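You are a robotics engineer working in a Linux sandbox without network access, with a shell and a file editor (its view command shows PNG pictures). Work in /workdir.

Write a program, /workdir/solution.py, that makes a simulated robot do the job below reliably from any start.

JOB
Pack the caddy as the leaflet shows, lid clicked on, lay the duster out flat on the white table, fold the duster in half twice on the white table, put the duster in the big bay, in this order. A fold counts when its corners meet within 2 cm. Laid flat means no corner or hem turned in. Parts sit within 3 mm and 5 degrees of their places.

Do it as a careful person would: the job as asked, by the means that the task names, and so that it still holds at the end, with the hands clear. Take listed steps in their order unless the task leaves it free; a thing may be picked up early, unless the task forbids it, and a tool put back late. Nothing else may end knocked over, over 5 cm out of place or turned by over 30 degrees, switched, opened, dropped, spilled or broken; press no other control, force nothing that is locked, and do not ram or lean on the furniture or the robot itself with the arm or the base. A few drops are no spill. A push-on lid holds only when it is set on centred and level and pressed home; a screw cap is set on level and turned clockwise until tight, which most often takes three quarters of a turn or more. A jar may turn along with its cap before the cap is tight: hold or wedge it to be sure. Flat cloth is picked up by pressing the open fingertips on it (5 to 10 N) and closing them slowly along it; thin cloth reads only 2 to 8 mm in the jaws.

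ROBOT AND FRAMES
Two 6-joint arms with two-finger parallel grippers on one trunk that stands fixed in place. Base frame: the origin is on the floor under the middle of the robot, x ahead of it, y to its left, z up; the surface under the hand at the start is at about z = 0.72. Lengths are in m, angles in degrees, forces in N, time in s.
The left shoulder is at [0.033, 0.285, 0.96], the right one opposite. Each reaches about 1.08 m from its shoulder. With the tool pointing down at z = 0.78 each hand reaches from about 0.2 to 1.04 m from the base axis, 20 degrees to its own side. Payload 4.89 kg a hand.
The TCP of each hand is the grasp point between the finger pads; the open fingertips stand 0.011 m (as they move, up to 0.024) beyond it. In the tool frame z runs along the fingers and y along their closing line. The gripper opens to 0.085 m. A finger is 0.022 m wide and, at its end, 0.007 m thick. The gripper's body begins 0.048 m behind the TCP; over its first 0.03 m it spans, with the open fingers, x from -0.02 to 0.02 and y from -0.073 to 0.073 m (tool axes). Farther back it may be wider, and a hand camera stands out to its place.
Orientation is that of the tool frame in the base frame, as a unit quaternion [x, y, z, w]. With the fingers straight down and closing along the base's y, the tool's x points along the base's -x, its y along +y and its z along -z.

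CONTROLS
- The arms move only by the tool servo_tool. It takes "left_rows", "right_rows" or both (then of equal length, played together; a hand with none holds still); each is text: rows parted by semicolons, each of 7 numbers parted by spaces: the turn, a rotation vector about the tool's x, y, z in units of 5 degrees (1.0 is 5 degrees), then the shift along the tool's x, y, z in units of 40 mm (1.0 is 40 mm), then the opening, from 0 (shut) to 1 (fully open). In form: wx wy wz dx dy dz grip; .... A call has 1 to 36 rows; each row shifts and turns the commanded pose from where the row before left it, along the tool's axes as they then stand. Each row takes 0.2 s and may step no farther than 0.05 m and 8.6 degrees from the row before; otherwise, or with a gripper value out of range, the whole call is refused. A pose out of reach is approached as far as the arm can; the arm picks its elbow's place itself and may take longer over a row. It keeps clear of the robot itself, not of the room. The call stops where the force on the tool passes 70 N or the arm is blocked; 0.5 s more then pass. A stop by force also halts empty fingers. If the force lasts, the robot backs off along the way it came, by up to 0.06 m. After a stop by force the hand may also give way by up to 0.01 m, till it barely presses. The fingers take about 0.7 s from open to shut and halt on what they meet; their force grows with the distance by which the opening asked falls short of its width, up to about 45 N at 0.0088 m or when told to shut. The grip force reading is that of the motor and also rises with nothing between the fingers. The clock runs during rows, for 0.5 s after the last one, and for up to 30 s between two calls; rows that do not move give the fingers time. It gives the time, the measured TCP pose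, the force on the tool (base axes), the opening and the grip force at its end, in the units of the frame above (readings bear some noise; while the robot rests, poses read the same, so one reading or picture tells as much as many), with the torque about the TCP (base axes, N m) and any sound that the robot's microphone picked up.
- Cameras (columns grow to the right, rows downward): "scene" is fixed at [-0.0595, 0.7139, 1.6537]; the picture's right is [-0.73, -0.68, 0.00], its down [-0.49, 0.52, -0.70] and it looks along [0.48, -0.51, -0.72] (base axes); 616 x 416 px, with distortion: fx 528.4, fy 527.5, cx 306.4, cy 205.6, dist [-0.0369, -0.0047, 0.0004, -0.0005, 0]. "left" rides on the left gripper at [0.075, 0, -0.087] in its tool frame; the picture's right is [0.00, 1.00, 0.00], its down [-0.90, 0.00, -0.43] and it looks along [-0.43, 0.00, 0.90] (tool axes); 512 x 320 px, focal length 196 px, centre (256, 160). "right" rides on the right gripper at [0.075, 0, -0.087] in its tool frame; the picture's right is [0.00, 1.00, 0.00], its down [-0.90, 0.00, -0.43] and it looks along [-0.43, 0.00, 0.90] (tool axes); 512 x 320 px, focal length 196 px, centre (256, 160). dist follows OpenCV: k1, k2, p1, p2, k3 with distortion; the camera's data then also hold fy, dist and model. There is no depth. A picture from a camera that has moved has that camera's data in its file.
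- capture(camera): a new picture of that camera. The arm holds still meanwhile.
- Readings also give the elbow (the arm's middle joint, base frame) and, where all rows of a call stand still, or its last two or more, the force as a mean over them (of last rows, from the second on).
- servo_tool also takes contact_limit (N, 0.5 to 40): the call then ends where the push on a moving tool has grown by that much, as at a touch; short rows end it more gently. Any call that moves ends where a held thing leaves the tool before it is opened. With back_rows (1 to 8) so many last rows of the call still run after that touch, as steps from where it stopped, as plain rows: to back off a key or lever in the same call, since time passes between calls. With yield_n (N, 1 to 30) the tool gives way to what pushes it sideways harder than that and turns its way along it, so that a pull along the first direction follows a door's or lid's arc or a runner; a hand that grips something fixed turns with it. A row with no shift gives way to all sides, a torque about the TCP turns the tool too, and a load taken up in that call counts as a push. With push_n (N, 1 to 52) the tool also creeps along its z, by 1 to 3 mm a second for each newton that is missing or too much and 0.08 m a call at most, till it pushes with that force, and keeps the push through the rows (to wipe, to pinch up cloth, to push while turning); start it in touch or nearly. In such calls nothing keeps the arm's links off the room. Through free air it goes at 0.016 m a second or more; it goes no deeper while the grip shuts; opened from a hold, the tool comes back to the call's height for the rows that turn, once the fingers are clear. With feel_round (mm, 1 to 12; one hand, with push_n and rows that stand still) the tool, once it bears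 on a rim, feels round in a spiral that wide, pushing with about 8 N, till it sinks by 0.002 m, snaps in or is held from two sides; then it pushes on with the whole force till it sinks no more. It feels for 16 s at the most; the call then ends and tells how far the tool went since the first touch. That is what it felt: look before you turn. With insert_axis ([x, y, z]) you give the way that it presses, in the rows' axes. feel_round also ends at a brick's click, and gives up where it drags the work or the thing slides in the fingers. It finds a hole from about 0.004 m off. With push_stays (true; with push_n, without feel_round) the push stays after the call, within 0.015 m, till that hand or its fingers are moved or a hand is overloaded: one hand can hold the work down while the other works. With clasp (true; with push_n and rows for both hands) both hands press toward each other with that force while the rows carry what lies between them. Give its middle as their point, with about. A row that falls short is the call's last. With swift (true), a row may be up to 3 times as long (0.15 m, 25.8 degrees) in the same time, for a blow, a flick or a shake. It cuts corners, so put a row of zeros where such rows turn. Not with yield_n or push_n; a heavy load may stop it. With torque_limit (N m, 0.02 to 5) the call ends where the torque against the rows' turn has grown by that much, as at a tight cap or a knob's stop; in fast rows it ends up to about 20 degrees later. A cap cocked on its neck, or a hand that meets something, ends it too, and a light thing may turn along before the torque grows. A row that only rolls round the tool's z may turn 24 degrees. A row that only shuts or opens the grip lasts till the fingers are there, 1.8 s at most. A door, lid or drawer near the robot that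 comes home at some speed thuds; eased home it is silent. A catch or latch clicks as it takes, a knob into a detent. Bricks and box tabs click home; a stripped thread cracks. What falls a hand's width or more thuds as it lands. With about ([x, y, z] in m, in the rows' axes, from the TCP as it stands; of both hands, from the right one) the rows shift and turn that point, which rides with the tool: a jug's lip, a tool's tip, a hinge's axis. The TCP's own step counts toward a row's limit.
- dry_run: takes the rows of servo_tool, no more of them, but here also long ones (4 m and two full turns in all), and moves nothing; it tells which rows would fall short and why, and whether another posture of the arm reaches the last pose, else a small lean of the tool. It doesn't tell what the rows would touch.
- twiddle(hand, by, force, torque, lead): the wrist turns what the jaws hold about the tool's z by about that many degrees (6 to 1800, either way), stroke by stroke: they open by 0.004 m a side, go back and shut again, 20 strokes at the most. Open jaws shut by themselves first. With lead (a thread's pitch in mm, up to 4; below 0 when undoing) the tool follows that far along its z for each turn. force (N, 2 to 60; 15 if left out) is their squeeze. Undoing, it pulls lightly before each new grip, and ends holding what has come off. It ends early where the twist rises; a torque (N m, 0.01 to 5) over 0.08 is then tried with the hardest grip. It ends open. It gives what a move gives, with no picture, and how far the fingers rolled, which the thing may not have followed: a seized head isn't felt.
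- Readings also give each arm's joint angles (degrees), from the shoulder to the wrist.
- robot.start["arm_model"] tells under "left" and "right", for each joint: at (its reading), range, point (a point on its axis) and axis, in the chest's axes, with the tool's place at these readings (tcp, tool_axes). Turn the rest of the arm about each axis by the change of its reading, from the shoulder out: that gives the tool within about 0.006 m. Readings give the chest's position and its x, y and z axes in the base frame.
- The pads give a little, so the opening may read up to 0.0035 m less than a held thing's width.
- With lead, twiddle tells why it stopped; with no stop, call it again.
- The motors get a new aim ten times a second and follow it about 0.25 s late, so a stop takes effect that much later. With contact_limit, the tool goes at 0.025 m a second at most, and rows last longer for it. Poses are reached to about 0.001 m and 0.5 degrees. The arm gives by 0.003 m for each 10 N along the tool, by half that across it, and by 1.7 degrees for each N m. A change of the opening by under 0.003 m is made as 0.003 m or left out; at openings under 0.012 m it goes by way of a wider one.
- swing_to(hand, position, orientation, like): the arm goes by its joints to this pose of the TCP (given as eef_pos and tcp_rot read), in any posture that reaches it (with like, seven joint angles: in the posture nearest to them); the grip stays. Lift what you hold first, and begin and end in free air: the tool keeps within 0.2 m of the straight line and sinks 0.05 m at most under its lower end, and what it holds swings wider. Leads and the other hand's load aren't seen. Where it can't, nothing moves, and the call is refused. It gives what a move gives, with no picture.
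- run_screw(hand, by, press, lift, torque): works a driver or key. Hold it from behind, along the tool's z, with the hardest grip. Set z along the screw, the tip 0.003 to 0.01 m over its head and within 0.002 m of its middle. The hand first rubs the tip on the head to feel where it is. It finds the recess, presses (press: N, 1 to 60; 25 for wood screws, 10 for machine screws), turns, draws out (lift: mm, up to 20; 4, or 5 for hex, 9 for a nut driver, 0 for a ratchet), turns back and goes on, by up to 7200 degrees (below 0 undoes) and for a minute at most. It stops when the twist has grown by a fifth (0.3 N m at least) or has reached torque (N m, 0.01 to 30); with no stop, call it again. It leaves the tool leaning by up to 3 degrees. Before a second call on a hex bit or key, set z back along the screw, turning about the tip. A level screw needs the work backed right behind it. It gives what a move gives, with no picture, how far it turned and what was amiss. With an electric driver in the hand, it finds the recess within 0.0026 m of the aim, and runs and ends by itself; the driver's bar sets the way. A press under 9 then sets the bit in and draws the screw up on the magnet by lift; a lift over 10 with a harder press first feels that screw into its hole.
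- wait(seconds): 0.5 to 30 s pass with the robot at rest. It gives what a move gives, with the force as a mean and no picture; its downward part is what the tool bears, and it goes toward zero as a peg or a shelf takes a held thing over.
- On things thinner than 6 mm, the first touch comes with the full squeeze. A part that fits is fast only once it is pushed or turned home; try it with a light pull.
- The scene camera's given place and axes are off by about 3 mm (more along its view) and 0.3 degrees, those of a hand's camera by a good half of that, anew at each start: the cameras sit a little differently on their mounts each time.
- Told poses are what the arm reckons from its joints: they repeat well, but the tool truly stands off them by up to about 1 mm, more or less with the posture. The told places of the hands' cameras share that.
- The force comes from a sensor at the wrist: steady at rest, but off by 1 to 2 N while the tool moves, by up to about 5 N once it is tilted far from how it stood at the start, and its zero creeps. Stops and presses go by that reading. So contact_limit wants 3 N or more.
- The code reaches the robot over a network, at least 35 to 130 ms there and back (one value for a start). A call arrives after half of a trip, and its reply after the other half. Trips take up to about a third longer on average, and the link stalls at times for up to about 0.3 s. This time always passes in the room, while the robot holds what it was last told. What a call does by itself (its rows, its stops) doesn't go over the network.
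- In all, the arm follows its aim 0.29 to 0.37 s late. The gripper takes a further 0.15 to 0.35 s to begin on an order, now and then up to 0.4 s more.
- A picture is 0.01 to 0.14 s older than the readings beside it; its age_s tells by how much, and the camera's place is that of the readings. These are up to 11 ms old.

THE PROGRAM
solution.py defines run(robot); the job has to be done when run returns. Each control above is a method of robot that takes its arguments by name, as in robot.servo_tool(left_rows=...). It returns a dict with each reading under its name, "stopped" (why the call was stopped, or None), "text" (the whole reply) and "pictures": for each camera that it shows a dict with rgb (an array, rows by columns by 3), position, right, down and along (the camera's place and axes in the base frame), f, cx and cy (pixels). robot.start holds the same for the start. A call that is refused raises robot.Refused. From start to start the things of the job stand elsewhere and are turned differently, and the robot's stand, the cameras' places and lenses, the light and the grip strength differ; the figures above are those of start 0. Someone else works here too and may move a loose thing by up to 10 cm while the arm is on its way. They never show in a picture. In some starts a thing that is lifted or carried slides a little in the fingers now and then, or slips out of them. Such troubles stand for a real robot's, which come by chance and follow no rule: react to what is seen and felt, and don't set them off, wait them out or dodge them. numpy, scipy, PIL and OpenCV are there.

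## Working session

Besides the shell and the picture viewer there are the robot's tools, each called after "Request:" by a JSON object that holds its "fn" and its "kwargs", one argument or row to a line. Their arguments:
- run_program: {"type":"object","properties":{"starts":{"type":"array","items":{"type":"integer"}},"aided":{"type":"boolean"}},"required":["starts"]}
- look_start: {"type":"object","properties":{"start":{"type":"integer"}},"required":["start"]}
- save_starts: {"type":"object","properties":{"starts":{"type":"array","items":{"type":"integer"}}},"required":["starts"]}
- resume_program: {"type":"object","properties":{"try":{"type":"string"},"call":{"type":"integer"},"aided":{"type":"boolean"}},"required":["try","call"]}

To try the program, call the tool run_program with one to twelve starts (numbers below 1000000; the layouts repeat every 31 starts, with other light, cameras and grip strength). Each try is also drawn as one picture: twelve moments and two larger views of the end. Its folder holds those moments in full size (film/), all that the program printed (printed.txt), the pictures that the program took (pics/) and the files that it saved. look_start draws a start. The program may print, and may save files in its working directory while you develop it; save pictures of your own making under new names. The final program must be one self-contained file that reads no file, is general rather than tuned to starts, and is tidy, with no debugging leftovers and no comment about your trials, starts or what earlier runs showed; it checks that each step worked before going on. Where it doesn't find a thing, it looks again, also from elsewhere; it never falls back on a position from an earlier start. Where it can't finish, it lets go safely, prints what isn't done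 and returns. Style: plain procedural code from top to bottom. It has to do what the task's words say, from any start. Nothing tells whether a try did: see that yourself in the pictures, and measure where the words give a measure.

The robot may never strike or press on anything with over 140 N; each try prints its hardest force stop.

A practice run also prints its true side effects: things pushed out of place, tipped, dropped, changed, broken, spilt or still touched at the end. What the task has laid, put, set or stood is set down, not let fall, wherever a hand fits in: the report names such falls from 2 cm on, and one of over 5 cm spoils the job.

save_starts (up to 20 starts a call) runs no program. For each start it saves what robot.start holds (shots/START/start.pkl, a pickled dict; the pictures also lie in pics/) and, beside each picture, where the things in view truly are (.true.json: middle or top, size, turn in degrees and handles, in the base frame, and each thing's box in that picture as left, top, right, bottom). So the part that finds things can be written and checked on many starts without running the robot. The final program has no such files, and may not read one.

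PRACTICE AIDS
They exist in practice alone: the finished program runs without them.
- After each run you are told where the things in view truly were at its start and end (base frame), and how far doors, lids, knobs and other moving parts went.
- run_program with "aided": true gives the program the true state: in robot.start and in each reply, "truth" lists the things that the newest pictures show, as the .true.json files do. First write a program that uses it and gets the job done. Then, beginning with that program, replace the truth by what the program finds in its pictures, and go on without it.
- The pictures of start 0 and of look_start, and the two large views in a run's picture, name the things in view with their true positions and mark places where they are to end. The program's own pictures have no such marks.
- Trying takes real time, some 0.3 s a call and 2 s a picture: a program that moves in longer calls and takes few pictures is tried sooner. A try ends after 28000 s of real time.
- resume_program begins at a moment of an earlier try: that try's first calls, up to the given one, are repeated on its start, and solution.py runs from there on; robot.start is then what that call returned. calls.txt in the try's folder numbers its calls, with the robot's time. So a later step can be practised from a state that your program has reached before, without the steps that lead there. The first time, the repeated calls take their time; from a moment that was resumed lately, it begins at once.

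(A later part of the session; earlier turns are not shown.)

```bash
cd /workdir && cat src/d_packing.py
```

```text
# ---------------------------------------------------------------- finding the way among the things

PACKER = "left"


def gripper_balls(p, gap):
    """The hand as balls: their middles in the base frame and their radii."""
    half, tip = gap / 2, tip_length(gap)
    balls = [(x, side * (half + 0.004), z, 0.004) for x in (-0.007, 0.0, 0.007) for side in (-1, 1) for z in (tip - 0.004, tip - 0.018)]
    balls += [(0.0, side * y, z, radius) for side in (-1, 1) for y, z, radius in
              ((half + 0.011, tip - 0.036, 0.013), (half / 2 + 0.034, -0.04, 0.016), (0.053, -0.066, 0.02), (0.018, -0.066, 0.02))]
    balls += [(0.0, 0.0, -0.11, 0.042)] + [(0.08, y, -0.1, 0.02) for y in (-0.02, 0.02)]
    balls = np.array(balls)
    return p[:3] + balls[:, :3] @ axes(p).T, balls[:, 3]


def clearance(middles, radii, beside):
    """The least gap between the balls and the known things, other than those named."""
    things = []
    for name, place in now["places"].items():
        if name == "caddy":
            things += [(place, CADDY_SIZE, PLATE_Z, False),
                       (np.append(in_base(place, BAY_MIDDLE), place[2]), (0.23, CADDY_SIZE[1]), WALL_Z, False)]
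        elif name == "holder":
            things.append((place, HOLDER_SIZE, HOLDER_Z, False))
        elif name not in beside:
            part = PARTS[name]
            things.append((place, part["size"], now["feet"][name] + part["height"], part["round"]))
    least = 1.0
    for place, size, top, rounded in things:
        local = spun(middles[:, :2] - place[:2], -place[2])
        aside = np.linalg.norm(local, axis=1) - size[0] / 2 if rounded else np.linalg.norm(np.maximum(np.abs(local) - np.array(size) / 2, 0), axis=1)
        least = min(least, (np.hypot(np.maximum(aside, 0), np.maximum(middles[:, 2] - top, 0)) - radii).min())
    if now.get("heap") is not None:
        aside = np.linalg.norm(middles[:, None, :2] - now["heap"], axis=2).min(1)
        least = min(least, (np.hypot(aside, np.maximum(middles[:, 2] - 0.745, 0)) - radii).min() + 0.006)
    return least


def way_round(a, b):
    """The level stations from pose a to pose b that keep the hand away from the leaflet behind the caddy."""
    caddy = now["places"]["caddy"]
    local = [spun(p[:2] - caddy[:2], -caddy[2]) for p in (a, b)]
    if max(local[0][0], local[1][0]) < 0.1 or max(local[0][1], local[1][1]) < -0.2:
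        return [a, b]
    corner = in_base(caddy, [0.05, min(local[0][1], local[1][1])])
    return [a, np.concatenate([corner, (a[2:] + b[2:]) / 2]), b]


def travel(robot, p, **options):
    """Bring the empty packing hand to a pose, over the top of everything on the table."""
    here = where(PACKER)
    z = max(0.86, here[2], p[2])
    stations = way_round(at_height(here, z), at_height(p, z)) if length(here[:2] - p[:2]) > 0.03 else []
    go(robot, {PACKER: [leaned_to_reach(PACKER, station) for station in stations] + [p]}, rest=1, **options)


def look_over(robot, spot, height=0.45):
    p = viewpoint(PACKER, np.array(spot, float), height)
    here = where(PACKER)
    go(robot, {PACKER: [leaned_to_reach(PACKER, at_height(here, max(here[2], min(p[2], 1.05)))), p],
               "right": [at_height(where("right"), max(1.0, where("right")[2])), rest_pose("right")]}, rest=1, opening=FULL_OPEN)
    return snap(robot, PACKER)


# ---------------------------------------------------------------- looking for things

def find_caddy(robot):
    """Find the caddy from high above, and give the views that were taken."""
    views = []
    for spot in ((0.44, 0.12), (0.68, 0.08), (0.6, 0.35), (0.6, -0.15)):
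        views.append(look_over(robot, spot))
        place = find_thing(views, "caddy", (0.25, -0.3), (1.0, 0.7), (4, 2)) if len(views) > 1 else None
        if place is not None:
            now["places"]["caddy"] = place
            return views
    raise Trouble("the caddy is not to be seen")


def find_parts(robot, names, views=()):
    """Find loose things from high above, looking from more places while any is missing."""
    caddy, views, missing = now["places"]["caddy"], list(views), list(names)
    if len(views) < 2 or caddy[0] > 0.6:
        views.append(look_over(robot, caddy[:2] + [0.12, -0.24]))
    for spot in ((-0.08, -0.24), (0.2, -0.3), (0.0, -0.45), (0.0, 0.0), None):
        for name in list(missing):
            place = find_thing(views, name, caddy[:2] + [-0.2, -0.6], caddy[:2] + [0.38, -0.11], (3, 2))
            if place is not None:
                missing.remove(name)
                note_place(views, name, place)
        if not missing:
            outline = duster_outline(views, caddy[:2] + [0.0, -0.46])
            now["heap"] = None if outline is None else outline[::10]
            return
        if spot:
            views = views[-1:] + [look_over(robot, caddy[:2] + spot, 0.4)]
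    raise Trouble("the %s is not to be seen" % missing[0])


def note_place(views, name, place):
    if name == "holder":
        fill_holder(views, place)
    else:
        now["places"][name], now["feet"][name] = place, TABLE_Z


def caddy_views(views, held=()):
    hiding = [standing_solid(name, 0.003) for name in now["packed"]] + list(held)
    return [covered(view, hiding) for view in views]


def learn_camera(robot):
    """See the pockets from three sides, which tells how the hand's camera really sits on its mount."""
    for _ in range(3):
        caddy = now["places"]["caddy"]
        views = []
        for yaw in (-80, 0, 100):
            travel(robot, leaned_to_reach(PACKER, pose(in_base(caddy, [-0.1, -0.01]), 0.82, yaw)))
            views.append(snap(robot, PACKER))
        fit = fit_outlines(caddy_views(views), caddy, outline_model("caddy"), (10, 5, 2, 2), ["mount"])
        log("MOUNT", fit["mount"], fit["match"], fit["place"])  # dev
        if fit["match"] > 0.8:
            now["places"]["caddy"], now["mount"][PACKER] = fit["place"], now["mount"][PACKER] + fit["mount"]
            return
        find_caddy(robot)
    raise Trouble("the caddy's pockets do not show clearly")


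# ---------------------------------------------------------------- taking a part

def hold_of(p, xy, foot):
    """A hand's pose as it would be if the part that it grips stood at the origin and the hand headed along x."""
    return pose(spun(p[:2] - xy, -p[3]), p[2] - foot, 0.0, spun(p[4:], -p[3]))


def holding_at(hold, place, z):
    """The hand's pose that puts the foot of the held part at a place."""
    return pose(in_base(place, hold[:2]), z + hold[2], place[2], spun(hold[4:], place[2]))


def held_foot(hold, p):
    return np.append(p[:2] - spun(hold[:2], p[3]), p[3]), p[2] - hold[2]


def seated_pose(name, hold):
    """The hand's pose that seats a part. The stick goes in with the jaws across the row of pockets."""
    return holding_at(hold, seat_of(name) + [0, 0, -90 if name == "stick" else 0], PARTS[name]["rest"])


def plan_grasp(name):
    """The pose and opening for taking a part, clear of its neighbours and with the least lean, and what it will read.

    A cork that is only in reach by its ends is taken so, to be brought nearer."""
    part, place, foot = PARTS[name], now["places"][name], now["feet"][name]
    options = []
    for yaw in np.arange(-110, 151, 10) if part["round"] else wrap(place[2], 90) + np.arange(-90, 181, 90):
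        by_ends = name == "cork" and abs(wrap(yaw - place[2], 180)) > 45
        thick = part["size"][0 if by_ends else 1]
        for p in level_poses(PACKER, place[:2], foot + part["grip"], yaw, thick, most=40):
            if by_ends or reachable(PACKER, seated_pose(name, hold_of(p, place[:2], foot))):
                for spare in (0.024, 0.012):
                    room = min(clearance(*gripper_balls(raised(p, up), thick + spare), [name]) for up in (0.0, 0.015))
                    cost = abs(yaw - 20) / 200 + length(p[4:]) / 25 + max(0.0, 0.008 - room) / 0.003 + (0.024 - spare) * 40
                    options.append((cost + 2 * by_ends, p, thick + spare, thick))
                break
    if not options:
        raise Trouble("the %s is out of reach" % name)
    return min(options, key=lambda option: option[0])[1:]


def hover_over(name, p):
    return leaned_to_reach(PACKER, at_height(p, max(p[2] + 0.03, now["feet"][name] + PARTS[name]["height"] + 0.042)))


def look_closely(robot, name):
    """Hover over a part till it is seen right under the hand. Gives the plan to take it, or None."""
    slim = name in ("brush", "stick")
    for _ in range(4):
        p = plan_grasp(name)[0]
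        over, views = hover_over(name, p), []
        for yaw in (math.copysign(65, 40 - p[3]), 0)[not slim:]:
            travel(robot, leaned_to_reach(PACKER, over + [0, 0, 0, yaw, 0, 0]), opening=FULL_OPEN)
            views.append(snap(robot, PACKER))
        sought = "holder" if name in now["in holder"] else name
        if sought in TOPS:
            known = now["places"][sought]
            fit = fit_outlines(views[-1:], known, outline_model(sought), (9, 4, 2))
            place = fit["place"] if fit["match"] > 0.85 else find_thing(views[-1:], sought, known[:2] - 0.14, known[:2] + 0.14, (7, 3, 2))
            if place is None:
                find_parts(robot, [sought])
                continue
            note_place(views, sought, place)
        if slim:
            fit = fit_outlines(views, now["places"][name], outline_model(name, now["feet"][name]), (5, 2, 2))
            log("SLIM", name, fit["place"] - now["places"][name], fit["match"])  # dev
            if fit["match"] < 0.55:
                continue
            now["places"][name] = fit["place"] if sought == name else np.append(fit["place"][:2], now["places"][name][2])
        grasp = plan_grasp(name)
        if length(grasp[0][:2] - over[:2]) < 0.012:
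            if ("colours", name) not in now:
                learn_colours(views, name)
            return grasp
    return None


def holds():
    return abs(width(PACKER) - now["thick"]) < 0.004


def grip_at(robot, p, over, gap, thick, doubt=0.004):
    """Go from a pose over a part down onto it and shut the jaws. Tells whether they hold it; if not, they come back."""
    now["thick"] = thick
    go(robot, {PACKER: over}, opening=gap, rest=1)
    if not move(robot, {PACKER: p}, contact_limit=5, rest=1) or miss(PACKER, p) < 0.005:
        set_jaws(robot, [PACKER], max(0.0, thick - 0.012), 3)
        move(robot, {PACKER: where(PACKER)}, opening=0.0)
        if abs(width(PACKER) - thick) < doubt:
            now["thick"] = width(PACKER) if doubt > 0.004 else thick
            return True
    set_jaws(robot, [PACKER], gap)
    move(robot, {PACKER: np.atleast_2d(over)[::-1]})
    return False


def take(robot, name):
    """Grip a part that stands on the table or in the holder. Gives the hold, or None."""
    for _ in range(3):
        grasp = look_closely(robot, name)
        if grasp is None:
            break
        p, gap, thick = grasp
        top = now["feet"][name] + PARTS[name]["height"]
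        if grip_at(robot, p, [hover_over(name, p), at_height(p, max(p[2], top + 0.03))], gap, thick):
            grip, place = where(PACKER), now["places"][name]
            across = toward(grip[3] + 90)
            return hold_of(grip, place[:2] + across * ((grip[:2] - place[:2]) @ across + now["jaws off"]), now["feet"][name])
    return None


# ---------------------------------------------------------------- putting a part in

def carry(robot, name, load, goal):
    """Carry a load, given as points in the tool's axes, to a pose, as low as the things on the way allow.

    Tells whether it is still held."""
    here = where(PACKER)
    stations = way_round(here, at_height(goal, here[2]))
    route = np.vstack([np.linspace(a, b, 20) for a, b in zip(stations, stations[1:])])
    for p in route:
        while p[2] < 0.9:
            points = p[:3] + load @ axes(p).T
            if min(clearance(*gripper_balls(p, now["thick"]), [name]), clearance(points, 0.0, [name]), points[:, 2].min() - TABLE_Z) > 0.01:
                break
            p[2] += 0.003
    route[:, 2] = np.maximum.accumulate(ndimage.maximum_filter1d(route[:, 2], 5))
    stopped = move(robot, {PACKER: route[0]}, speed=0.08) or move(robot, {PACKER: [*route, goal]}, speed=0.15, rest=1)
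    if stopped and holds():
        move(robot, {PACKER: [at_height(where(PACKER), route[-1, 2]), route[-1], goal]}, speed=0.1, rest=1)
    if holds() and miss(PACKER, goal) > 0.008:
        raise Trouble("the %s could not be carried to its place" % name)
    return holds()


def load_of(name, hold):
    return (part_solid(name, 0.0)[::5 if PARTS[name]["round"] else 1] - hold[:3]) @ axes(hold)


def note_caddy(place):
    now["places"]["caddy"] = place
    now["places"].update({name: seat_of(name) for name in now["packed"]})


def refit_caddy(view, hiding):
    """Correct the caddy's place from a close view. Tells whether it showed there."""
    fit = refit(caddy_views([view], hiding), now["places"]["caddy"], outline_model("caddy"))
    log("CADDY", fit["place"] - now["places"]["caddy"], fit["match"])  # dev
    shows = fit["match"] > (0.5 if length(fit["place"][:2] - now["places"]["caddy"][:2]) < 0.003 else 0.75)
    if shows:
        note_caddy(fit["place"])
    return shows


def aim(robot, name, hold):
    """Hold the part over its seat and see the two together. Gives the hold as it is seen, or None if the part is no longer held.

    A part that has slid far in the jaws is set down."""
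    for _ in range(4):
        over = raised(seated_pose(name, hold), 0.024 if name == "lid" else 0.036)
        if not carry(robot, name, load_of(name, hold), over):
            return None
        view = snap(robot, PACKER)
        place, foot = held_foot(hold, view["pose"])
        if name in ("tin", "lid"):
            fit = refit([view], place, outline_model(name, foot), ["rise"])
            off = spun(fit["place"][:2] - place[:2], -place[2])
            log("HELD", name, off, fit["rise"], fit["match"])  # dev
            if fit["match"] > 0.7:
                hold = hold - [*off, fit["rise"], 0, 0, 0]
                if length(off) > 0.005 or fit["rise"] < -0.007:
                    set_down(robot, name, load_of(name, hold), turned_about(hold, (0, 40)))
                    return None
                now["jaws off"] = np.clip(now["jaws off"] + off[1], -0.002, 0.002)
        if refit_caddy(view, [in_base(place, part_solid(name, foot, 0.004))]):
            return hold
        if move(robot, {PACKER: leaned_to_reach(PACKER, raised(over, 0.1))}, rest=1):
            return None
        spot = now["places"]["caddy"][:2]
        place, foot = held_foot(hold, where(PACKER))
        view = covered(snap(robot, PACKER), [in_base(place, part_solid(name, foot, 0.004))])
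        place = find_thing([view], "caddy", spot - 0.14, spot + 0.14, (8, 4, 2))
        if place is not None:
            note_caddy(place)
    raise Trouble("the caddy does not show clearly")


def lower_in(robot, name, seated):
    """Lower the held part into its seat, feeling round if it meets the rim. Tells whether it got past the rim."""
    rim = 0.006 if name == "lid" else PLATE_Z - FLOOR_Z
    move(robot, {PACKER: [at_height(seated, where(PACKER)[2] - 0.006), raised(seated, -0.003)]}, contact_limit=5)
    for radius, enough in ((2, 0.003), (4, rim - 0.0035)):
        log("DEPTH", name, where(PACKER)[:3] - seated[:3])  # dev
        if where(PACKER)[2] - seated[2] > enough and holds():
            down = (axes(where(PACKER)).T @ [0.0, 0.0, -1.0]).tolist()
            play(robot, {PACKER: [(where(PACKER), 0.0)] * 2}, push_n=12, feel_round=radius, insert_axis=down)
    return where(PACKER)[2] - seated[2] < rim - 0.002 and holds()


def release(robot, rise):
    """Open the jaws a little and draw them up off the part."""
    set_jaws(robot, [PACKER], now["thick"] + 0.009)
    move(robot, {PACKER: leaned_to_reach(PACKER, raised(where(PACKER), rise))}, speed=0.12)
    set_jaws(robot, [PACKER], FULL_OPEN)


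def set_down(robot, name, load, grips):
    """Stand the load on a clear spot of the table, the hand turned as one of these poses. Gives the spot, or None."""
    options = []
    for grip in grips:
        points = load @ axes(grip).T
        for spot in in_base(now["places"]["caddy"], grid_places(make_grid((-0.12, -0.33), (0.17, -0.16), 0.025)).reshape(-1, 2)):
            p = np.concatenate([spot - points.mean(0)[:2], [TABLE_Z - points[:, 2].min()], grip[3:]])
            if reachable(PACKER, p) and reachable(PACKER, raised(p, 0.03)):
                room = min(0.06, clearance(with_height([spot], TABLE_Z), 0.0, [name]) - 0.02, 3 * clearance(*gripper_balls(p, now["thick"] + 0.01), [name]))
                options.append((0.05 * abs(length(spot - now["shoulder"][PACKER][:2]) - 0.6) + abs(grip[3]) / 20000 - room, p, spot))
    if not options:
        raise Trouble("there is no room to set the %s down" % name)
    _, p, spot = min(options, key=lambda option: option[0])
    if not carry(robot, name, load, raised(p, 0.018)):
        return None
    move(robot, {PACKER: raised(p, -0.012)}, contact_limit=4)
    release(robot, PARTS[name]["height"] + 0.02)
    return spot


def turned_about(p, yaws):
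    return [pose(p, p[2], yaw, spun(p[4:], yaw - p[3])) for yaw in yaws]


# ---------------------------------------------------------------- when a part has got away

def look_for(robot, name):
    """Find how a part lies that is not where it should be, beginning under the hand."""
    spot = tips(PACKER)[:2]
    caddy = now["places"]["caddy"]
    for reach, z, yaws in ((0.1, 0.86, (-60, 25, 110)), (0.3, 1.08, (-60, 25, 110)), (0.1, 0.86, (-90, 0, 90)), (0.4, 1.08, (-90, 0, 90))):
        stand = spot if z < 1 else in_base(caddy, [-0.05, -0.14])
        views = []
        for yaw in yaws:
            travel(robot, leaned_to_reach(PACKER, pose(np.minimum(stand, [caddy[0] + 0.05, 9]) if stand[1] > caddy[1] - 0.18 else stand, z, yaw)), opening=FULL_OPEN)
            views.append(snap(robot, PACKER))
        lie = find_lie(views, name, stand, reach)
        if lie is not None and z < 1 and length(lie[:2] - spot) < 0.07:
            refit_caddy(views[1], [lying(np.vstack(pieces_of(name)) * 1.2, lie)])
            return lie
        spot = spot if lie is None else lie[:2]
    raise Trouble("the %s got away and is not to be seen" % name)


def own_axes(name, lie):
    """A part's axes as it lies, turned over if it is the same either way up, and its tilt."""
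    frame = turn(lie[3:])
    if name in ("cork", "stick") and frame[2, 2] < 0:
        frame = frame * [1, -1, -1]
    return frame, math.degrees(math.acos(np.clip(frame[2, 2], -1, 1)))


def bring_to_table(robot, name, lie):
    """Grip a part however it lies and set it on the table, tipped upright if the hand has room to lean."""
    frame, tilt = own_axes(name, lie)
    corners = lying(np.vstack(pieces_of(name)), lie)
    tipping = 0.0 if tilt < 35 else min(tilt, 90.0)
    if tipping and tilt < 150:
        headings = heading(frame[:, 2]) + np.array([0, 180])
    else:
        headings = np.arange(0, 360, 20) if PARTS[name]["round"] else heading(frame[:, 0]) + np.arange(0, 360, 90)
    options = []
    for yaw in wrap(headings - 20) + 20:
        way = toward(yaw) * (-1 if tilt >= 150 or toward(yaw) @ frame[:2, 2] > 0 else 1)
        thick = np.ptp(corners[:, :2] @ toward(yaw + 90))
        for lean, tipped in ((0.55 * tipping, tipping), (0.0, 0.0), (15.0, 0.0), (-15.0, 0.0), (30.0, 0.0), (-30.0, 0.0)):
            spot = lie[:2] + way * min(0.008, PARTS[name]["height"] / 2 - 0.008) * tipped / 90
            for depth in (0.012, 0.002):
                p = tips_pose(spot, max(corners[:, 2].min() + 0.002, lie[2] - depth), yaw, way * lean, thick)
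                gap = min(FULL_OPEN, thick + 0.018)
                balls = gripper_balls(p, gap)
                if reachable(PACKER, p) and (balls[0][:, 2] - balls[1])[-2:].min() > TABLE_Z + 0.025:
                    cost = max(0.0, 0.004 - clearance(*balls, [name])) / 0.001 + 2 * (tipped < tipping) + abs(lean) / 200 + abs(yaw) / 400 - 30 * depth
                    options.append((cost, p, gap, thick, p - [0, 0, 0, 0, *(way * tipped)]))
    if not options:
        raise Trouble("the %s lies out of reach" % name)
    _, p, gap, thick, tipped = min(options, key=lambda option: option[0])
    log("BRING", name, tilt, _, p, thick, tipped[4:])  # dev
    travel(robot, leaned_to_reach(PACKER, raised(p, 0.09)), opening=gap)
    if grip_at(robot, p, raised(p, corners[:, 2].max() - lie[2] + 0.025), gap, thick, 0.009):
        p = where(PACKER)
        if not move(robot, {PACKER: raised(p, 0.004 + 0.035 * (miss(PACKER, tipped) > 0.02))}, speed=0.08):
            set_down(robot, name, (corners - p[:3]) @ axes(p), turned_about(tipped, (-45, 0, 45, 90, 135)))


def recover(robot, name):
    """Find a part that got away and stand it on the table again. Tells whether it turned out to sit in its seat."""
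    part = PARTS[name]
    now["in holder"].discard(name)
    for _ in range(6):
        set_jaws(robot, [PACKER], min(FULL_OPEN, width(PACKER) + 0.01))
        move(robot, {PACKER: leaned_to_reach(PACKER, at_height(where(PACKER), max(0.86, where(PACKER)[2])))}, speed=0.12)
        lie = look_for(robot, name)
        frame, tilt = own_axes(name, lie)
        foot = lie[2] - part["height"] / 2
        now["places"][name], now["feet"][name] = np.append(lie[:2], wrap(heading(frame[:, 0]), 180)), TABLE_Z
        if tilt < 12 and length(lie[:2] - seat_of(name)[:2]) < 0.004 and foot < part["rest"] + 0.004:
            return True
        if tilt < 25 and foot < TABLE_Z + 0.008 and clearance(with_height([lie], TABLE_Z), 0.0, list(PARTS)) > part["size"][1] / 2:
            return False
        bring_to_table(robot, name, lie)
    raise Trouble("the %s could not be stood up again" % name)


# ---------------------------------------------------------------- packing

def sits_right(robot, name):
    """Look at a part that was just let go in its seat: the cork by its colour, the others by their outlines."""
    view, rest = snap(robot, PACKER), PARTS[name]["rest"]
    refit_caddy(view, [in_base(seat_of(name), part_solid(name, rest, 0.004))])
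    if name == "cork":
        views = with_likeness([view], name)
        scores = [lie_score(views, pieces_of(name), upright_lie(name, seat_of(name) + [*aside, 0.0], rest))[0]
                  for aside in [(0.0, 0.0)] + [toward(way) * 0.009 for way in range(0, 360, 45)]]
        log("SITS", name, np.array(scores).round())  # dev
        return scores[0] > 0 and np.argmax(scores) == 0
    fit = fit_outlines([view], seat_of(name), outline_model(name, rest), (5, 2))
    log("SITS", name, fit["place"] - seat_of(name), fit["match"])  # dev
    return fit["match"] > 0.4 and length(fit["place"][:2] - seat_of(name)[:2]) < 0.0035


def press_lid(robot):
    """Press the lid home with the shut fingertips. Tells whether it clicked."""
    top = PARTS["lid"]["rest"] + PARTS["lid"]["height"]
    p = level_pose(PACKER, seat_of("lid")[:2], top + 0.003, 0.0, 0.0)
    go(robot, {PACKER: raised(p, 0.015)}, opening=0.0, rest=2)
    for push in (28, 40):
        go(robot, {PACKER: p}, speed=0.08)
        play(robot, {PACKER: [(p, 0.0)] * 10}, push_n=push)
        move(robot, {PACKER: raised(p, 0.015)}, speed=0.08)
        if now["clicks"]:
            return True
    return False


def put_in(robot, name):
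    """One try to take a part and seat it. Tells whether it now sits in its seat."""
    hold = take(robot, name)
    if hold is None:
        if ("colours", name) not in now or name in now["in holder"]:
            raise Trouble("the %s could not be gripped" % name)
        return recover(robot, name)
    now["in holder"].discard(name)
    now["clicks"] = 0
    by_ends = now["thick"] > PARTS[name]["size"][1]
    for _ in range(0 if by_ends else 2):
        hold = aim(robot, name, hold)
        if hold is None:
            return recover(robot, name)
        if lower_in(robot, name, seated_pose(name, hold)):
            release(robot, PARTS[name]["height"] - PARTS[name]["grip"] + 0.025)
            return sits_right(robot, name) or recover(robot, name)
        if not holds():
            return recover(robot, name)
    set_down(robot, name, load_of(name, hold), turned_about(hold, (-50, 130) if by_ends else (0, 40)))
    return recover(robot, name)


def pack(robot, name):
    for _ in range(6):
        if put_in(robot, name):
            now["places"][name], now["feet"][name] = seat_of(name), PARTS[name]["rest"]
            if name != "lid" or press_lid(robot):
                now["packed"].append(name)
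                return
            bring_to_table(robot, name, look_for(robot, name))
            recover(robot, name)
    raise Trouble("the %s would not go into its place" % name)


def pack_caddy(robot):
    views = find_caddy(robot)
    find_parts(robot, ("holder", "cork", "tin", "lid"), views)
    learn_camera(robot)
    for name in PARTS:
        pack(robot, name)
```

```bash
cd /workdir && dev/tl 019 167 75 210
```

```text
#181 550.3 travel<look_for   L10[0.6892 0.2052 0.8596|-59.9 -0.2 -0.1] F[0.1, -0.1, -0.7] w0.0853
#182 capture 37 left look_for<recover<put_in
#183 553.7 travel<look_for   L13[0.6892 0.2051 0.8597|24.7 0.0 -0.2] F[0.6, 0.3, -1.1] w0.0853
#184 capture 38 left look_for<recover<put_in
#185 557.1 travel<look_for   L13[0.6892 0.2050 0.8598|110.0 0.2 0.0] F[0.1, 0.1, -1.4] w0.0853
#186 capture 39 left look_for<recover<put_in
LIE lid [0.6877, 0.2059, 0.7267] [0.0044, 0.0464, -0.9989] 0.4525 [0.688, 0.205, 0.725] 180
CADDY [-0.0008, 0.0007, 0.1398] 0.9186
BRING lid 177.3278 -0.0125 [0.7015, 0.1944, 0.7436, -40.0, -37.9192, 31.818] 0.0539 [31.0248, -26.0329]
#187 564.8 travel<bring_to_table   L27[0.7010 0.1949 0.8331|-40.1 -37.9 31.8] F[-3.0, 0.5, -0.5] w0.0724
#188 566.1 grip_at<bring_to_table   L3[0.7021 0.1945 0.7757|-39.9 -37.9 31.7] F[-3.7, 0.5, 0.1] w0.0724
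#189 568.3 grip_at<bring_to_table<recover {'contact_limit': 5}  L2[0.7010 0.1945 0.7434|-40.1 -37.9 31.8] F[-3.2, 0.3, 0.2] w0.0724
#190 570.4 set_jaws<grip_at<bring_to_table<recover   L3[0.7010 0.1945 0.7435|-40.1 -37.9 31.8] F[-2.9, 0.3, 0.0] w0.0528
#191 571.4 grip_at<bring_to_table<recover   L1[0.7010 0.1945 0.7435|-40.1 -37.9 31.8] F[-3.3, 0.4, 0.6] w0.0528
#192 572.9 bring_to_table<recover<put_in   L4[0.7010 0.1944 0.7819|-40.1 -37.9 31.8] F[-2.9, 0.8, -0.2] w0.0528
#193 574.3 carry<set_down<bring_to_table   L1[0.7011 0.1944 0.7818|-40.1 -37.9 31.8] F[-3.0, 0.7, -0.4] w0.0528
#194 578.7 carry<set_down<bring_to_table   L18[0.6710 0.2070 0.7833|0.0 40.3 0.2] F[1.2, -1.0, -2.0] w0.0528
#195 580.5 set_down<bring_to_table<recover {'contact_limit': 4}  L1[0.6718 0.2067 0.7635|0.0 40.5 0.2] F[1.5, -0.8, -0.8] w0.0528 TOUCH r1
#196 581.8 set_jaws<release<set_down<bring_to_table   L1[0.6718 0.2067 0.7635|0.0 40.5 0.2] F[1.0, -1.1, -1.5] w0.0616
#197 582.9 release<set_down<bring_to_table   L2[0.6716 0.2065 0.7948|0.0 40.5 0.2] F[1.0, -0.3, -1.6] w0.0616
#198 584.2 set_jaws<release<set_down<bring_to_table   L1[0.6716 0.2065 0.7949|0.0 40.5 0.2] F[1.0, -0.5, -2.1] w0.0853
#199 585.2 set_jaws<recover<put_in<pack   L1[0.6716 0.2065 0.7948|0.0 40.5 0.2] F[1.0, -0.1, -1.9] w0.0853
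#200 586.7 recover<put_in<pack   L4[0.6716 0.2066 0.8596|0.0 40.5 0.2] F[0.5, -1.0, -2.4] w0.0853
#201 590.4 travel<look_for   L15[0.6792 0.2070 0.8601|-60.0 -0.2 -0.0] F[0.3, 0.7, -1.3] w0.0853
#202 capture 40 left look_for<recover<put_in
#203 593.8 travel<look_for   L13[0.6788 0.2063 0.8603|25.0 0.0 -0.1] F[0.5, 0.6, -1.1] w0.0853
#204 capture 41 left look_for<recover<put_in
#205 597.2 travel<look_for   L13[0.6788 0.2063 0.8603|110.0 0.0 -0.0] F[0.3, 0.3, -0.3] w0.0853
#206 capture 42 left look_for<recover<put_in
LIE lid [0.7173, 0.2094, 0.727] [0.0554, -0.0032, 0.9985] 0.5414 [0.718, 0.208, 0.725] 180
CADDY [-0.0, -0.0, -0.0058] 0.9366
#207 602.3 travel<look_closely   L15[0.7167 0.2093 0.7731|20.0 -0.2 0.1] F[0.0, 0.9, -0.8] w0.0853
#208 capture 43 left look_closely<take<put_in
#209 603.6 grip_at<take   L2[0.7191 0.2101 0.7607|20.1 0.2 -0.3] F[0.3, -0.1, -1.1] w0.0784
#210 605.3 grip_at<take<put_in {'contact_limit': 5}  L2[0.7186 0.2096 0.7429|20.1 0.1 0.4] F[0.8, 0.2, -0.4] w0.0784
#211 607.4 set_jaws<grip_at<take<put_in   L3[0.7186 0.2096 0.7430|20.1 0.1 0.4] F[0.5, 0.3, -0.4] w0.0532
#212 608.3 grip_at<take<put_in   L1[0.7186 0.2096 0.7430|20.1 0.1 0.4] F[0.5, 0.1, -0.2] w0.0532
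#213 609.5 carry<aim<put_in   L1[0.7186 0.2095 0.7550|20.1 0.1 0.4] F[0.6, -0.3, -1.1] w0.0532
#214 613.0 carry<aim<put_in   L14[0.5438 0.4812 0.7993|-0.2 0.3 0.1] F[0.8, 0.3, -1.0] w0.0532
#215 capture 44 left aim<put_in<pack
HELD lid [-0.002, -0.0001] 0.0013 1.0
CADDY [0.0007, -0.0006, -0.1786] 0.9755
#216 614.9 lower_in<put_in<pack {'contact_limit': 5}  L1[0.5450 0.4809 0.7819|-0.2 0.3 0.1] F[0.6, -0.2, 0.5] w0.0532 TOUCH r1
DEPTH lid [-0.0005, 0.0006, 0.0072]
#217 632.2 lower_in<put_in<pack {'push_n': 12, 'feel_round': 2, }  L2[0.5466 0.4790 0.7815|-0.9 0.2 0.6] F[1.4, 2.6, 6.5] w0.0528 the left tool went since the first touch: [0.0015, -0.0018, -0.0001]
DEPTH lid [0.0011, -0.0013, 0.0068]
#218 649.1 lower_in<put_in<pack {'push_n': 12, 'feel_round': 4, }  L2[0.5458 0.4796 0.7812|-0.5 0.3 -0.0] F[0.1, -2.1, 7.3] w0.0528 the left tool went since the first touch: [-0.0006, 0.0007, 0.0]
#219 650.1 carry<aim<put_in   L1[0.5458 0.4797 0.7897|0.0 0.3 0.1] F[0.9, 0.3, -1.4] w0.0528
#220 651.2 carry<aim<put_in   L2[0.5466 0.4808 0.7985|0.0 -0.1 0.5] F[0.1, 0.6, -1.4] w0.0528
#221 capture 45 left aim<put_in<pack
HELD lid [0.0001, 0.0001] 0.0001 1.0
CADDY [-0.0, -0.0002, 0.0357] 0.9709
#222 653.1 lower_in<put_in<pack {'contact_limit': 5}  L1[0.5454 0.4801 0.7814|0.0 -0.1 0.5] F[0.8, 0.3, 0.7] w0.0528 TOUCH r1
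DEPTH lid [0.0001, 0.0001, 0.0067]
#223 670.5 lower_in<put_in<pack {'push_n': 12, 'feel_round': 2, }  L2[0.5470 0.4793 0.7812|-1.3 0.2 0.5] F[0.7, 1.2, 6.2] w0.0528 the left tool went since the first touch: [0.0017, -0.0008, 0.0]
DEPTH lid [0.0017, -0.0007, 0.0065]
#224 687.4 lower_in<put_in<pack {'push_n': 12, 'feel_round': 4, }  L2[0.5461 0.4789 0.7813|-0.5 0.6 0.3] F[2.2, -0.7, 6.6] w0.0528 the left tool went since the first touch: [-0.0009, -0.0003, 0.0]
#225 688.5 carry<set_down<put_in   L1[0.5456 0.4787 0.7900|-0.3 0.3 0.5] F[0.7, 0.3, -1.4] w0.0528
#226 692.0 carry<set_down<put_in   L14[0.6901 0.2054 0.7594|0.0 0.2 0.3] F[0.6, 0.3, -0.6] w0.0528
#227 693.7 set_down<put_in<pack {'contact_limit': 4}  L1[0.6905 0.2056 0.7426|0.0 0.2 0.3] F[0.8, 0.3, -0.5] w0.0528 TOUCH r1
#228 695.1 set_jaws<release<set_down<put_in   L1[0.6904 0.2056 0.7426|0.0 0.2 0.3] F[0.5, 0.2, -1.7] w0.0628
#229 696.2 release<set_down<put_in   L2[0.6902 0.2054 0.7733|0.0 0.2 0.3] F[0.4, 0.5, -1.6] w0.0628
#230 697.5 set_jaws<release<set_down<put_in   L1[0.6902 0.2054 0.7735|0.0 0.2 0.3] F[0.6, 0.6, -1.4] w0.0848
#231 698.4 set_jaws<recover<put_in<pack   L1[0.6902 0.2054 0.7735|0.0 0.2 0.3] F[0.6, 0.4, -1.5] w0.0848
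#232 700.2 recover<put_in<pack   L5[0.6907 0.2051 0.8597|0.0 0.2 0.3] F[0.6, 0.0, -0.8] w0.0848
#233 702.9 travel<look_for   L10[0.6908 0.2051 0.8597|-59.7 0.0 -0.2] F[0.3, 0.5, -1.4] w0.0848
#234 capture 46 left look_for<recover<put_in
#235 706.5 travel<look_for   L13[0.6908 0.2050 0.8596|24.6 -0.3 -0.2] F[0.2, 0.3, -0.9] w0.0848
#236 capture 47 left look_for<recover<put_in
#237 709.8 travel<look_for   L13[0.6910 0.2052 0.8598|110.0 -0.1 0.1] F[0.2, 0.1, -0.8] w0.0848
#238 capture 48 left look_for<recover<put_in
LIE lid [0.6884, 0.2067, 0.7268] [0.0337, 0.0346, 0.9988] 0.543 [0.689, 0.206, 0.725] 180
CADDY [-0.0007, 0.0009, 0.0943] 0.9971
<run_path>.Trouble: the lid would not go into its place
```

```bash
cd /workdir && cat src/c_things.py
```

```text
# ---------------------------------------------------------------- the caddy and its parts
# A place is [x, y, heading of the thing's length]. The caddy's own axes run from its middle
# toward the big bay and to the left; seats are given in them.

FLOOR_Z, PLATE_Z, WALL_Z, HOLDER_Z = 0.726, 0.738, 0.748, 0.74
CADDY_SIZE, HOLDER_SIZE = (0.302, 0.212), (0.09, 0.044)
BAY_MIDDLE = (0.036, 0.0)
PLAY = 0.0012
PARTS = {
    "tin": {"size": (0.052, 0.052), "height": 0.033, "round": True, "grip": 0.016, "seat": (-0.115, 0.070), "rest": FLOOR_Z},
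    "lid": {"size": (0.054, 0.054), "height": 0.011, "round": True, "grip": 0.0025, "seat": (-0.115, 0.070), "rest": 0.753},
    "cork": {"size": (0.05, 0.035), "height": 0.03, "round": False, "grip": 0.016, "seat": (-0.115, 0.007), "rest": FLOOR_Z},
    "brush": {"size": (0.016, 0.016), "height": 0.084, "round": True, "grip": 0.022, "seat": (-0.115, -0.083), "rest": FLOOR_Z},
    "stick": {"size": (0.014, 0.014), "height": 0.06, "round": False, "grip": 0.027, "seat": (-0.115, -0.042), "rest": FLOOR_Z},
}

# Mixes of red, green and blue that read higher on a thing than round it. WOOD mixes their logarithms, so shade does not count.
WARM, RED, DARK, BROWN, WOOD = (1.0, 0.0, -1.0), (1.0, -1.6, 0.6), (-0.4, -0.4, -0.2), (0.4, -0.2, -0.8), (0.6, 0.0, -0.6)

# For each thing's top: its size, its height, and the ranges of its colour's depth and hue.
TOPS = {
    "caddy": (CADDY_SIZE, PLATE_Z, (0.1, 0.5), (0.24, 0.65)),
    "holder": (HOLDER_SIZE, HOLDER_Z, (0.12, 0.4), (0.33, 0.75)),
    "cork": ((0.048, 0.033), 0.75, (0.24, 0.55), (0.34, 0.62)),
    "tin": ((0.046, 0.046), 0.753, (0.3, 0.7), (0.16, 0.4)),
    "lid": ((0.052, 0.052), 0.731, (0.12, 1.0), (0.78, 1.6)),
}


def in_base(place, points):
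    points = np.asarray(points, float)
    return np.concatenate([place[:2] + spun(points, place[2]), points[..., 2:]], -1)


def seat_of(name):
    caddy = now["places"]["caddy"]
    return np.append(in_base(caddy, PARTS[name]["seat"]), caddy[2])


def solid(size, levels, rounded=False, middle=(0.0, 0.0)):
    """The corners of an upright box or cylinder, at each of the given heights."""
    unit_shape = [toward(a) for a in range(0, 360, 6)] if rounded else [(1, 1), (-1, 1), (-1, -1), (1, -1)]
    return np.vstack([with_height(np.array(unit_shape) * size / 2 + middle, z) for z in levels])


def part_solid(name, foot, margin=0.0):
    part = PARTS[name]
    return solid(np.array(part["size"]) + 2 * margin, (foot, foot + part["height"] + margin), part["round"])


def outline_model(name, foot=TABLE_Z):
    """A thing's outlines, each as (corners, colour mix, the faces that are no part of it as (axis, value))."""
    if name == "caddy":
        joint = BAY_MIDDLE[0] - 0.115
        blocks = [solid((0.072, CADDY_SIZE[1]), (TABLE_Z, PLATE_Z), middle=(joint - 0.036, 0.0)),
                  solid((0.23, CADDY_SIZE[1]), (TABLE_Z, WALL_Z), middle=BAY_MIDDLE)]
        pockets = [solid(np.array(part["size"]) + PLAY, (PLATE_Z,), part["round"], part["seat"])
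                   for part in PARTS.values() if part["rest"] == FLOOR_Z]
        return [(block, WOOD, [(0, joint)]) for block in blocks] + [(pocket, DARK, []) for pocket in pockets]
    if name == "holder":
        return [(solid(HOLDER_SIZE, (TABLE_Z, HOLDER_Z)), WARM, [])]
    if name == "tin":
        return [(solid((0.047, 0.047), (foot + 0.0332,), True), WARM, [])]
    if name == "brush":
        return [(solid((0.016, 0.016), (foot + 0.02, foot + 0.042), True), RED, [(2, foot + 0.02), (2, foot + 0.042)])]
    if name == "stick":
        return [(solid((0.0136, 0.0136), (foot + 0.022, foot + 0.06)), DARK, [(2, foot + 0.022)])]
    if name == "lid":
        return [(solid((0.0525, 0.0525), (foot, foot + 0.0107), True), RED, [])]
    bevelled = [solid((0.0475, 0.032), (foot, foot + 0.03)), solid((0.0495, 0.034), (foot + 0.001, foot + 0.029))]
    return [(np.vstack(bevelled), BROWN, [])]


def covered(view, solids):
    """The view, with these solids counted as hiding what lies behind them."""
    hidden = np.zeros(view["free"].shape, np.uint8)
    for corners in solids:
        if ((corners - view["position"]) @ view["along"]).min() > 0.01:
            cv2.fillConvexPoly(hidden, cv2.convexHull(np.round(project(view, corners)).astype(np.int32)), 1)
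    return dict(view, free=view["free"] & (hidden == 0))


def sample(picture, pixels):
    return ndimage.map_coordinates(picture.astype(np.float32), [pixels[..., 1], pixels[..., 0]], order=1)


def find_edges(view, place, model, reach):
    """Search the picture across the model's outlines, `reach` pixels either way.

    Gives the model's points, the outward directions there, the pixels of the edges, and which were found."""
    found = []
    for corners, mix, unseen in model:
        pixels = project(view, in_base(place, corners))
        hull = cv2.convexHull(pixels.astype(np.float32), returnPoints=False)[:, 0]
        points, normals = [], []
        for i, j in zip(hull, np.roll(hull, -1)):
            span = pixels[j] - pixels[i]
            if length(span) > 2000 or any(np.allclose(corners[[i, j], axis], value) for axis, value in unseen):
                continue
            count = max(1, int(length(span) / 2))
            shares = ((np.arange(count) + 0.5) / count)[slice(1, -1) if count > 4 else slice(None)]
            points += [corners[i] + share * (corners[j] - corners[i]) for share in shares]
            normals += [-leftward(unit(span))] * len(shares)
        if not points:
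            continue
        points, normals = np.array(points), np.array(normals)
        steps = np.arange(-reach - 1.5, reach + 1.6, 0.25)
        across = project(view, in_base(place, points))[:, None] + steps[:, None] * normals[:, None]
        shade = (np.log(view["colour"] + 0.1) if mix == WOOD else view["colour"]) @ np.float32(mix)
        profile = sum(sample(shade, across + side * normals[:, None, ::-1] * [1, -1]) for side in (-1, 0, 1)) / 3
        drop = -ndimage.gaussian_filter1d(profile, 2.5, axis=1, order=1, mode="nearest") * 4
        best = 6 + np.argmax((drop * (1 - 0.4 * (steps / reach) ** 2))[:, 6:-6], axis=1)
        around = best[:, None] + np.arange(-4, 5)
        peak = np.take_along_axis(drop, around, 1)
        weights = np.maximum(peak - 0.6 * peak.max(1, keepdims=True), 1e-9)
        offset = (steps[around] * weights).sum(1) / weights.sum(1)
        shown = sample(view["free"], across).min(1) > 0.99
        edges = across[:, 0] + (offset - steps[0])[:, None] * normals
        found.append([values[shown] for values in (points, normals, edges, peak.max(1) > 0.015)])
    return [np.concatenate(values) for values in zip(*found)] if found else [np.zeros((0, n)) for n in (3, 2, 2)] + [np.zeros(0, bool)]


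def fit_outlines(views, place, model, reaches=(6, 3, 2), also=()):
    """Move a place till the model's outlines lie on the pictures' edges, and give what was found.

    `also` may free the thing's "rise" and the camera's error on its "mount". "match" is the share of edges met."""
    scale = np.array([0.004, 0.004, 4.0, 0.004] + [0.002] * 3 + [0.2] * 3)
    loose = np.array([True] * 3 + ["rise" in also] + ["mount" in also] * 6)
    state = np.concatenate([place, np.zeros(7)])
    for reach in reaches:
        lifted = [(corners + [0, 0, state[3]], mix, [(axis, value + state[3] * (axis == 2)) for axis, value in unseen])
                  for corners, mix, unseen in model]
        edges = [find_edges(remounted(view, state[4:]), state[:3], lifted, reach) for view in views]

        def moved(step):
            trial = state.copy()
            trial[loose] += step * scale[loose]
            return trial

        def misfit(step):
            trial = moved(step)
            rise = [0, 0, trial[3] - state[3]]
            gaps = [((project(remounted(view, trial[4:]), in_base(trial[:3], points + rise)) - pixels) * normals).sum(1)[sharp]
                    for view, (points, normals, pixels, sharp) in zip(views, edges)]
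            return np.concatenate(gaps + [0.3 * ((trial - state) / scale)[:4], (trial / scale)[4:]])

        def loss(squares):
            """Edges far off count for little; the last six terms, which keep the mount's error small, count in full."""
            eased = np.stack([np.log1p(squares), 1 / (1 + squares), -1 / (1 + squares) ** 2])
            eased[:, -6:] = [squares[-6:], np.ones(6), np.zeros(6)]
            return eased

        answer = least_squares(misfit, np.zeros(loose.sum()), loss=loss, f_scale=reach / 5)
        state = moved(answer.x)
    match = np.sum(np.abs(answer.fun[:-10]) < 0.9) / max(12, sum(len(found[0]) for found in edges))
    return {"place": state[:3], "rise": state[3], "mount": state[4:], "match": match}


def refit(views, place, model, also=()):
    """Fit a thing that has hardly moved, trying further starts where the outlines lock onto the wrong edges."""
    fits = [fit_outlines(views, place, model, (3, 2, 2), also)]
    for start in ((0.0, 0.0), (0.004, 0.0), (-0.004, 0.0), (0.0, 0.004), (0.0, -0.004)):
        if max(fit["match"] for fit in fits) < 0.85:
            fits.append(fit_outlines(views, place + [*start, 0.0], model, (4, 2, 2) if any(start) else (10, 4, 2), also))
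    return max(fits, key=lambda fit: fit["match"])


def depth_and_hue(colour):
    """How strong a warm colour is (0 on the table), and its hue from yellow (0) to red (1)."""
    red, green, blue = np.moveaxis(colour, -1, 0)
    return (red - blue) / (red + blue + 0.05), (red - green) / np.maximum(red - blue, 0.02)


def between(values, limits):
    return np.clip(0.5 + np.minimum(values - limits[0], limits[1] - values) / 0.06, 0, 1)


def standing_solid(name, margin=0.0):
    """The corners of a thing where it is known to stand."""
    if name in PARTS:
        corners = part_solid(name, now["feet"][name], margin)
    else:
        size, top = (CADDY_SIZE, WALL_Z) if name == "caddy" else (HOLDER_SIZE, HOLDER_Z)
        corners = solid(np.array(size) + 2 * margin, (TABLE_Z, top))
    return in_base(now["places"][name], corners)


def likely_places(views, name, low, high):
    """The places within a box where a thing's top shows with clear table round it, the best first."""
    size, z, depths, hues = TOPS[name]
    cell, rim = (0.004, 0.016) if name == "caddy" else (0.002, 0.01)
    wooden = [standing_solid(other, 0.002) for other in ("caddy", "holder") if other in now["places"] and name not in (other, "caddy")]
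    grid = make_grid(np.array(low) - size[0], np.array(high) + size[0], cell)
    like, count = np.zeros((2,) + grid["shape"], np.float32)
    clutter = np.full(grid["shape"], np.inf, np.float32)
    for view in views:
        colour, seen = from_above(view, grid, z)
        apart = from_above(covered(view, wooden), grid, z)[1]
        seen = seen if name in ("tin", "lid") else apart
        depth, hue = depth_and_hue(colour)
        like += seen * between(depth, depths) * between(hue, hues)
        count += seen
        clutter = np.where(apart, np.minimum(clutter, 1 - between(depth, (-0.2, 0.11))), clutter)
    like, clutter = np.where(count > 0, like / np.maximum(count, 1), 0.2), np.where(np.isinf(clutter), 0.2, clutter)
    reach = int((length(size) / 2 + 2 * rim) / cell)
    offsets = (np.moveaxis(np.indices((2 * reach + 1,) * 2), 0, -1) - reach) * cell
    angles = [0] if size[0] == size[1] else range(-90, 90, 5 if name == "caddy" else 10)
    scores = []
    for angle in angles:
        local = spun(offsets, -angle)
        beyond = np.linalg.norm(local, axis=-1) - size[0] / 2 if size[0] == size[1] else (np.abs(local) - np.array(size) / 2).max(-1)
        inner, outer = np.float32(beyond < 0), np.float32((beyond > 2 * cell) & (beyond < 2 * cell + rim))
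        scores.append(cv2.filter2D(like, -1, inner / inner.sum()) - cv2.filter2D(clutter, -1, outer / outer.sum()))
    places = grid_places(grid)
    score = np.max(scores, axis=0) * ((places >= low) & (places <= high)).all(-1)
    peaks = np.argwhere((score == ndimage.maximum_filter(score, 15)) & (score > 0.45))
    peaks = sorted(map(tuple, peaks), key=lambda peak: -score[peak])[:3]
    return [np.append(places[peak], angles[int(np.argmax([s[peak] for s in scores]))]) for peak in peaks]


def find_thing(views, name, low, high, reaches):
    """Where a thing stands on the table within a box, or None."""
    for place in likely_places(views, name, low, high):
        fits = [fit_outlines(views, place + [0, 0, about], outline_model(name), reaches)
                for about in {"caddy": (0, 180), "cork": (0, 90)}.get(name, (0,))]
        fit = max(fits, key=lambda fit: fit["match"])
        log("FIND", name, place, fit["place"], fit["match"])  # dev
        if fit["match"] > 0.45:
            return np.append(fit["place"][:2], wrap(fit["place"][2]))
    return None


def fill_holder(views, holder):
    """Note the holder's place, and those of the brush and the stick in it: the stick is the dark one."""
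    ends = [in_base(holder, [way * 0.025, 0.0]) for way in (1, -1)]
    if "holder" in now["places"]:
        stick_first = toward(now["places"]["holder"][2]) @ toward(holder[2]) > 0
    else:
        shades = []
        for end in ends:
            spots = [(view, project(view, with_height([end], z))) for view in views for z in (0.765, 0.775, 0.782)]
            shades.append(np.median([sample(view["colour"][..., 1], at)[0] for view, at in spots if sample(view["free"], at)[0] > 0.99] or [1.0]))
        stick_first = shades[0] < shades[1]
    now["places"]["holder"] = holder + [0, 0, 0 if stick_first else 180]
    for name, end in zip(("stick", "brush"), ends if stick_first else ends[::-1]):
        if name in now["in holder"]:
            now["places"][name], now["feet"][name] = np.append(end, holder[2]), 0.725


# ---------------------------------------------------------------- a part that lies anyhow
# A lie is [x, y, z of the part's middle, its turn from upright as a rotation vector in degrees].

COLOUR_CELLS = (20, 24, 24, 10)


def upright_lie(name, place, foot):
    return np.array([place[0], place[1], foot + PARTS[name]["height"] / 2, 0.0, 0.0, place[2]])


def pieces_of(name):
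    """A part's differently coloured pieces, as corners about its middle, the lower one first."""
    part = PARTS[name]
    half, step = part["height"] / 2, 4 if part["round"] else 1
    if name == "brush":
        return [solid(part["size"], (-half, 0.0), True)[::step], solid((0.018, 0.018), (0.0, half), True)[::step]]
    wax = [solid((0.046, 0.046), (half,), True)[::step]] if name == "tin" else []
    return [solid(part["size"], (-half, half), part["round"])[::step]] + wax


def lying(corners, lie):
    return lie[:3] + corners @ turn(lie[3:]).T


def drawn(view, pieces):
    """Which of the pieces, counted from 1, shows at each pixel of a window, and that window."""
    outlines = [cv2.convexHull(np.round(np.clip(project(view, piece), -999, 999) * 8).astype(np.int32)) for piece in pieces]
    points, size = np.vstack(outlines)[:, 0] // 8, view["free"].shape[::-1]
    low, high = np.clip(points.min(0), 0, np.array(size) - 1), np.clip(points.max(0) + 2, 1, size)
    labels = np.zeros((high - low)[::-1], np.uint8)
    for label, outline in enumerate(outlines, 1):
        cv2.fillConvexPoly(labels, (outline - 8 * low).astype(np.int32), label, shift=3)
    return labels, (slice(low[1], high[1]), slice(low[0], high[0]))


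def colour_cells(view):
    """Each pixel's cell in a table of brightness, warmth, redness and speckle."""
    red, green, blue = np.moveaxis(cv2.GaussianBlur(view["colour"], (0, 0), 0.7), -1, 0) + 0.02
    shade = np.log(red + green + blue)
    speckle = np.sqrt(np.maximum(cv2.cornerMinEigenVal(shade, 3), 1e-8))
    shares = ((shade + 1.6) / 3.2, (red - blue) / (red + blue) + 0.2, (red - 2 * green + blue) / (red + blue) + 0.4,
              (np.log(cv2.medianBlur(speckle, 5)) + 7) / 4)
    return np.ravel_multi_index([(share * count).astype(int) for share, count in zip(shares, COLOUR_CELLS)], COLOUR_CELLS, mode="clip")


def colour_table(cells):
    counts = np.bincount(cells, minlength=np.prod(COLOUR_CELLS)).reshape(COLOUR_CELLS)
    return ndimage.gaussian_filter(counts / max(1, len(cells)), (1.6, 0.8, 0.6, 0.8), mode="nearest").ravel()


def learn_colours(views, name):
    """Note the colours of a part's pieces from views of it as it stands."""
    lie = upright_lie(name, now["places"][name], now["feet"][name])
    pieces = [lying(piece, lie) for piece in pieces_of(name)]
    if name in now["in holder"]:
        pieces = [np.maximum(piece, [-9.0, -9.0, HOLDER_Z + 0.002]) for piece in pieces]
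    samples = [[] for _ in pieces]
    for view in views:
        labels, window = drawn(view, pieces)
        for label, cells in enumerate(samples, 1):
            cells += list(colour_cells(view)[window][ndimage.binary_erosion(labels == label) & view["free"][window]])
    now["colours", name] = [colour_table(np.array(cells, int)) for cells in samples]


def with_likeness(views, name):
    """The views, each with how much its pixels look like each piece of the part, from -1 to 1."""
    others = [standing_solid(other, 0.001) for other in now["places"] if other in PARTS and other not in (name, "tin")]
    cells = [colour_cells(view) for view in views]
    usual = 3 * colour_table(np.concatenate([c[view["free"]] for c, view in zip(cells, views)])) + 1e-7
    tables = [((table - usual) / (table + usual)).astype(np.float32) for table in now["colours", name]]
    if name == "tin":
        tables[0] *= 0.3  # its shiny wall takes on the colour of what is round it
    return [dict(view, likeness=[np.where(covered(view, others)["free"], table[c], np.float32(-0.2)) for table in tables])
            for c, view in zip(cells, views)]


def lie_score(views, pieces, lie):
    """The likeness summed over the pixels at which the part would show, and their number."""
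    pieces = [lying(piece, lie) for piece in pieces]
    total, count = 0.0, 1
    for view in views:
        labels, window = drawn(view, pieces)
        total += sum(likeness[window][labels == label].sum() for label, likeness in enumerate(view["likeness"], 1))
        count += np.count_nonzero(labels)
    return total, count


def find_lie(views, name, spot, reach):
    """How a part lies within reach of a spot, or None if it does not show."""
    views, pieces, chance = with_likeness(views, name), pieces_of(name), np.random.default_rng(0)
    places = grid_places(make_grid(spot - reach, spot + reach, 0.005))
    points = np.stack([with_height(places, z) for z in TABLE_Z + np.arange(0.006, 0.06, 0.008)]).reshape(-1, 3)
    votes = sum(sample(cv2.GaussianBlur(np.max(view["likeness"], axis=0) + 1, (0, 0), 4), project(view, points)) for view in views)

    def climb(lie, steps, first, last):
        score = lie_score(views, pieces, lie)[0]
        for size in np.geomspace(first, last, steps):
            trial = lie + size * chance.normal(size=6) * [0.001, 0.001, 0.001, 3.0, 3.0, 3.0] * (chance.random(6) < 0.5)
            trial[2] += max(0.0, TABLE_Z - lying(np.vstack(pieces), trial)[:, 2].min())
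            better = lie_score(views, pieces, trial)[0]
            if better > score:
                score, lie = better, trial
        return score, lie

    turns = [[0.0, 0.0, about] for about in (0.0, 60.0, 120.0)] + [[*toward(about) * 90, 0.0] for about in range(0, 360, 45)]
    turns += [Rotation.from_euler("xz", [90, about], degrees=True).as_rotvec(degrees=True) for about in (45, 90, 135)]
    tries = [climb(np.append(points[np.argmax(votes)], start), 120, 6.0, 2.0) for start in turns]
    tries = [climb(lie, 400, 3.0, 0.4) for _, lie in sorted(tries, key=lambda found: -found[0])[:4]]
    lie = max(tries, key=lambda found: found[0])[1]
    total, count = lie_score(views, pieces, lie)
    log("LIE", name, lie[:3], turn(lie[3:])[:, 2], total / count, TRUTH.get(TN[name], {}).get("centre"), TRUTH.get(TN[name], {}).get("tilt"))  # dev
    return lie if total / count > 0.1 else None
```

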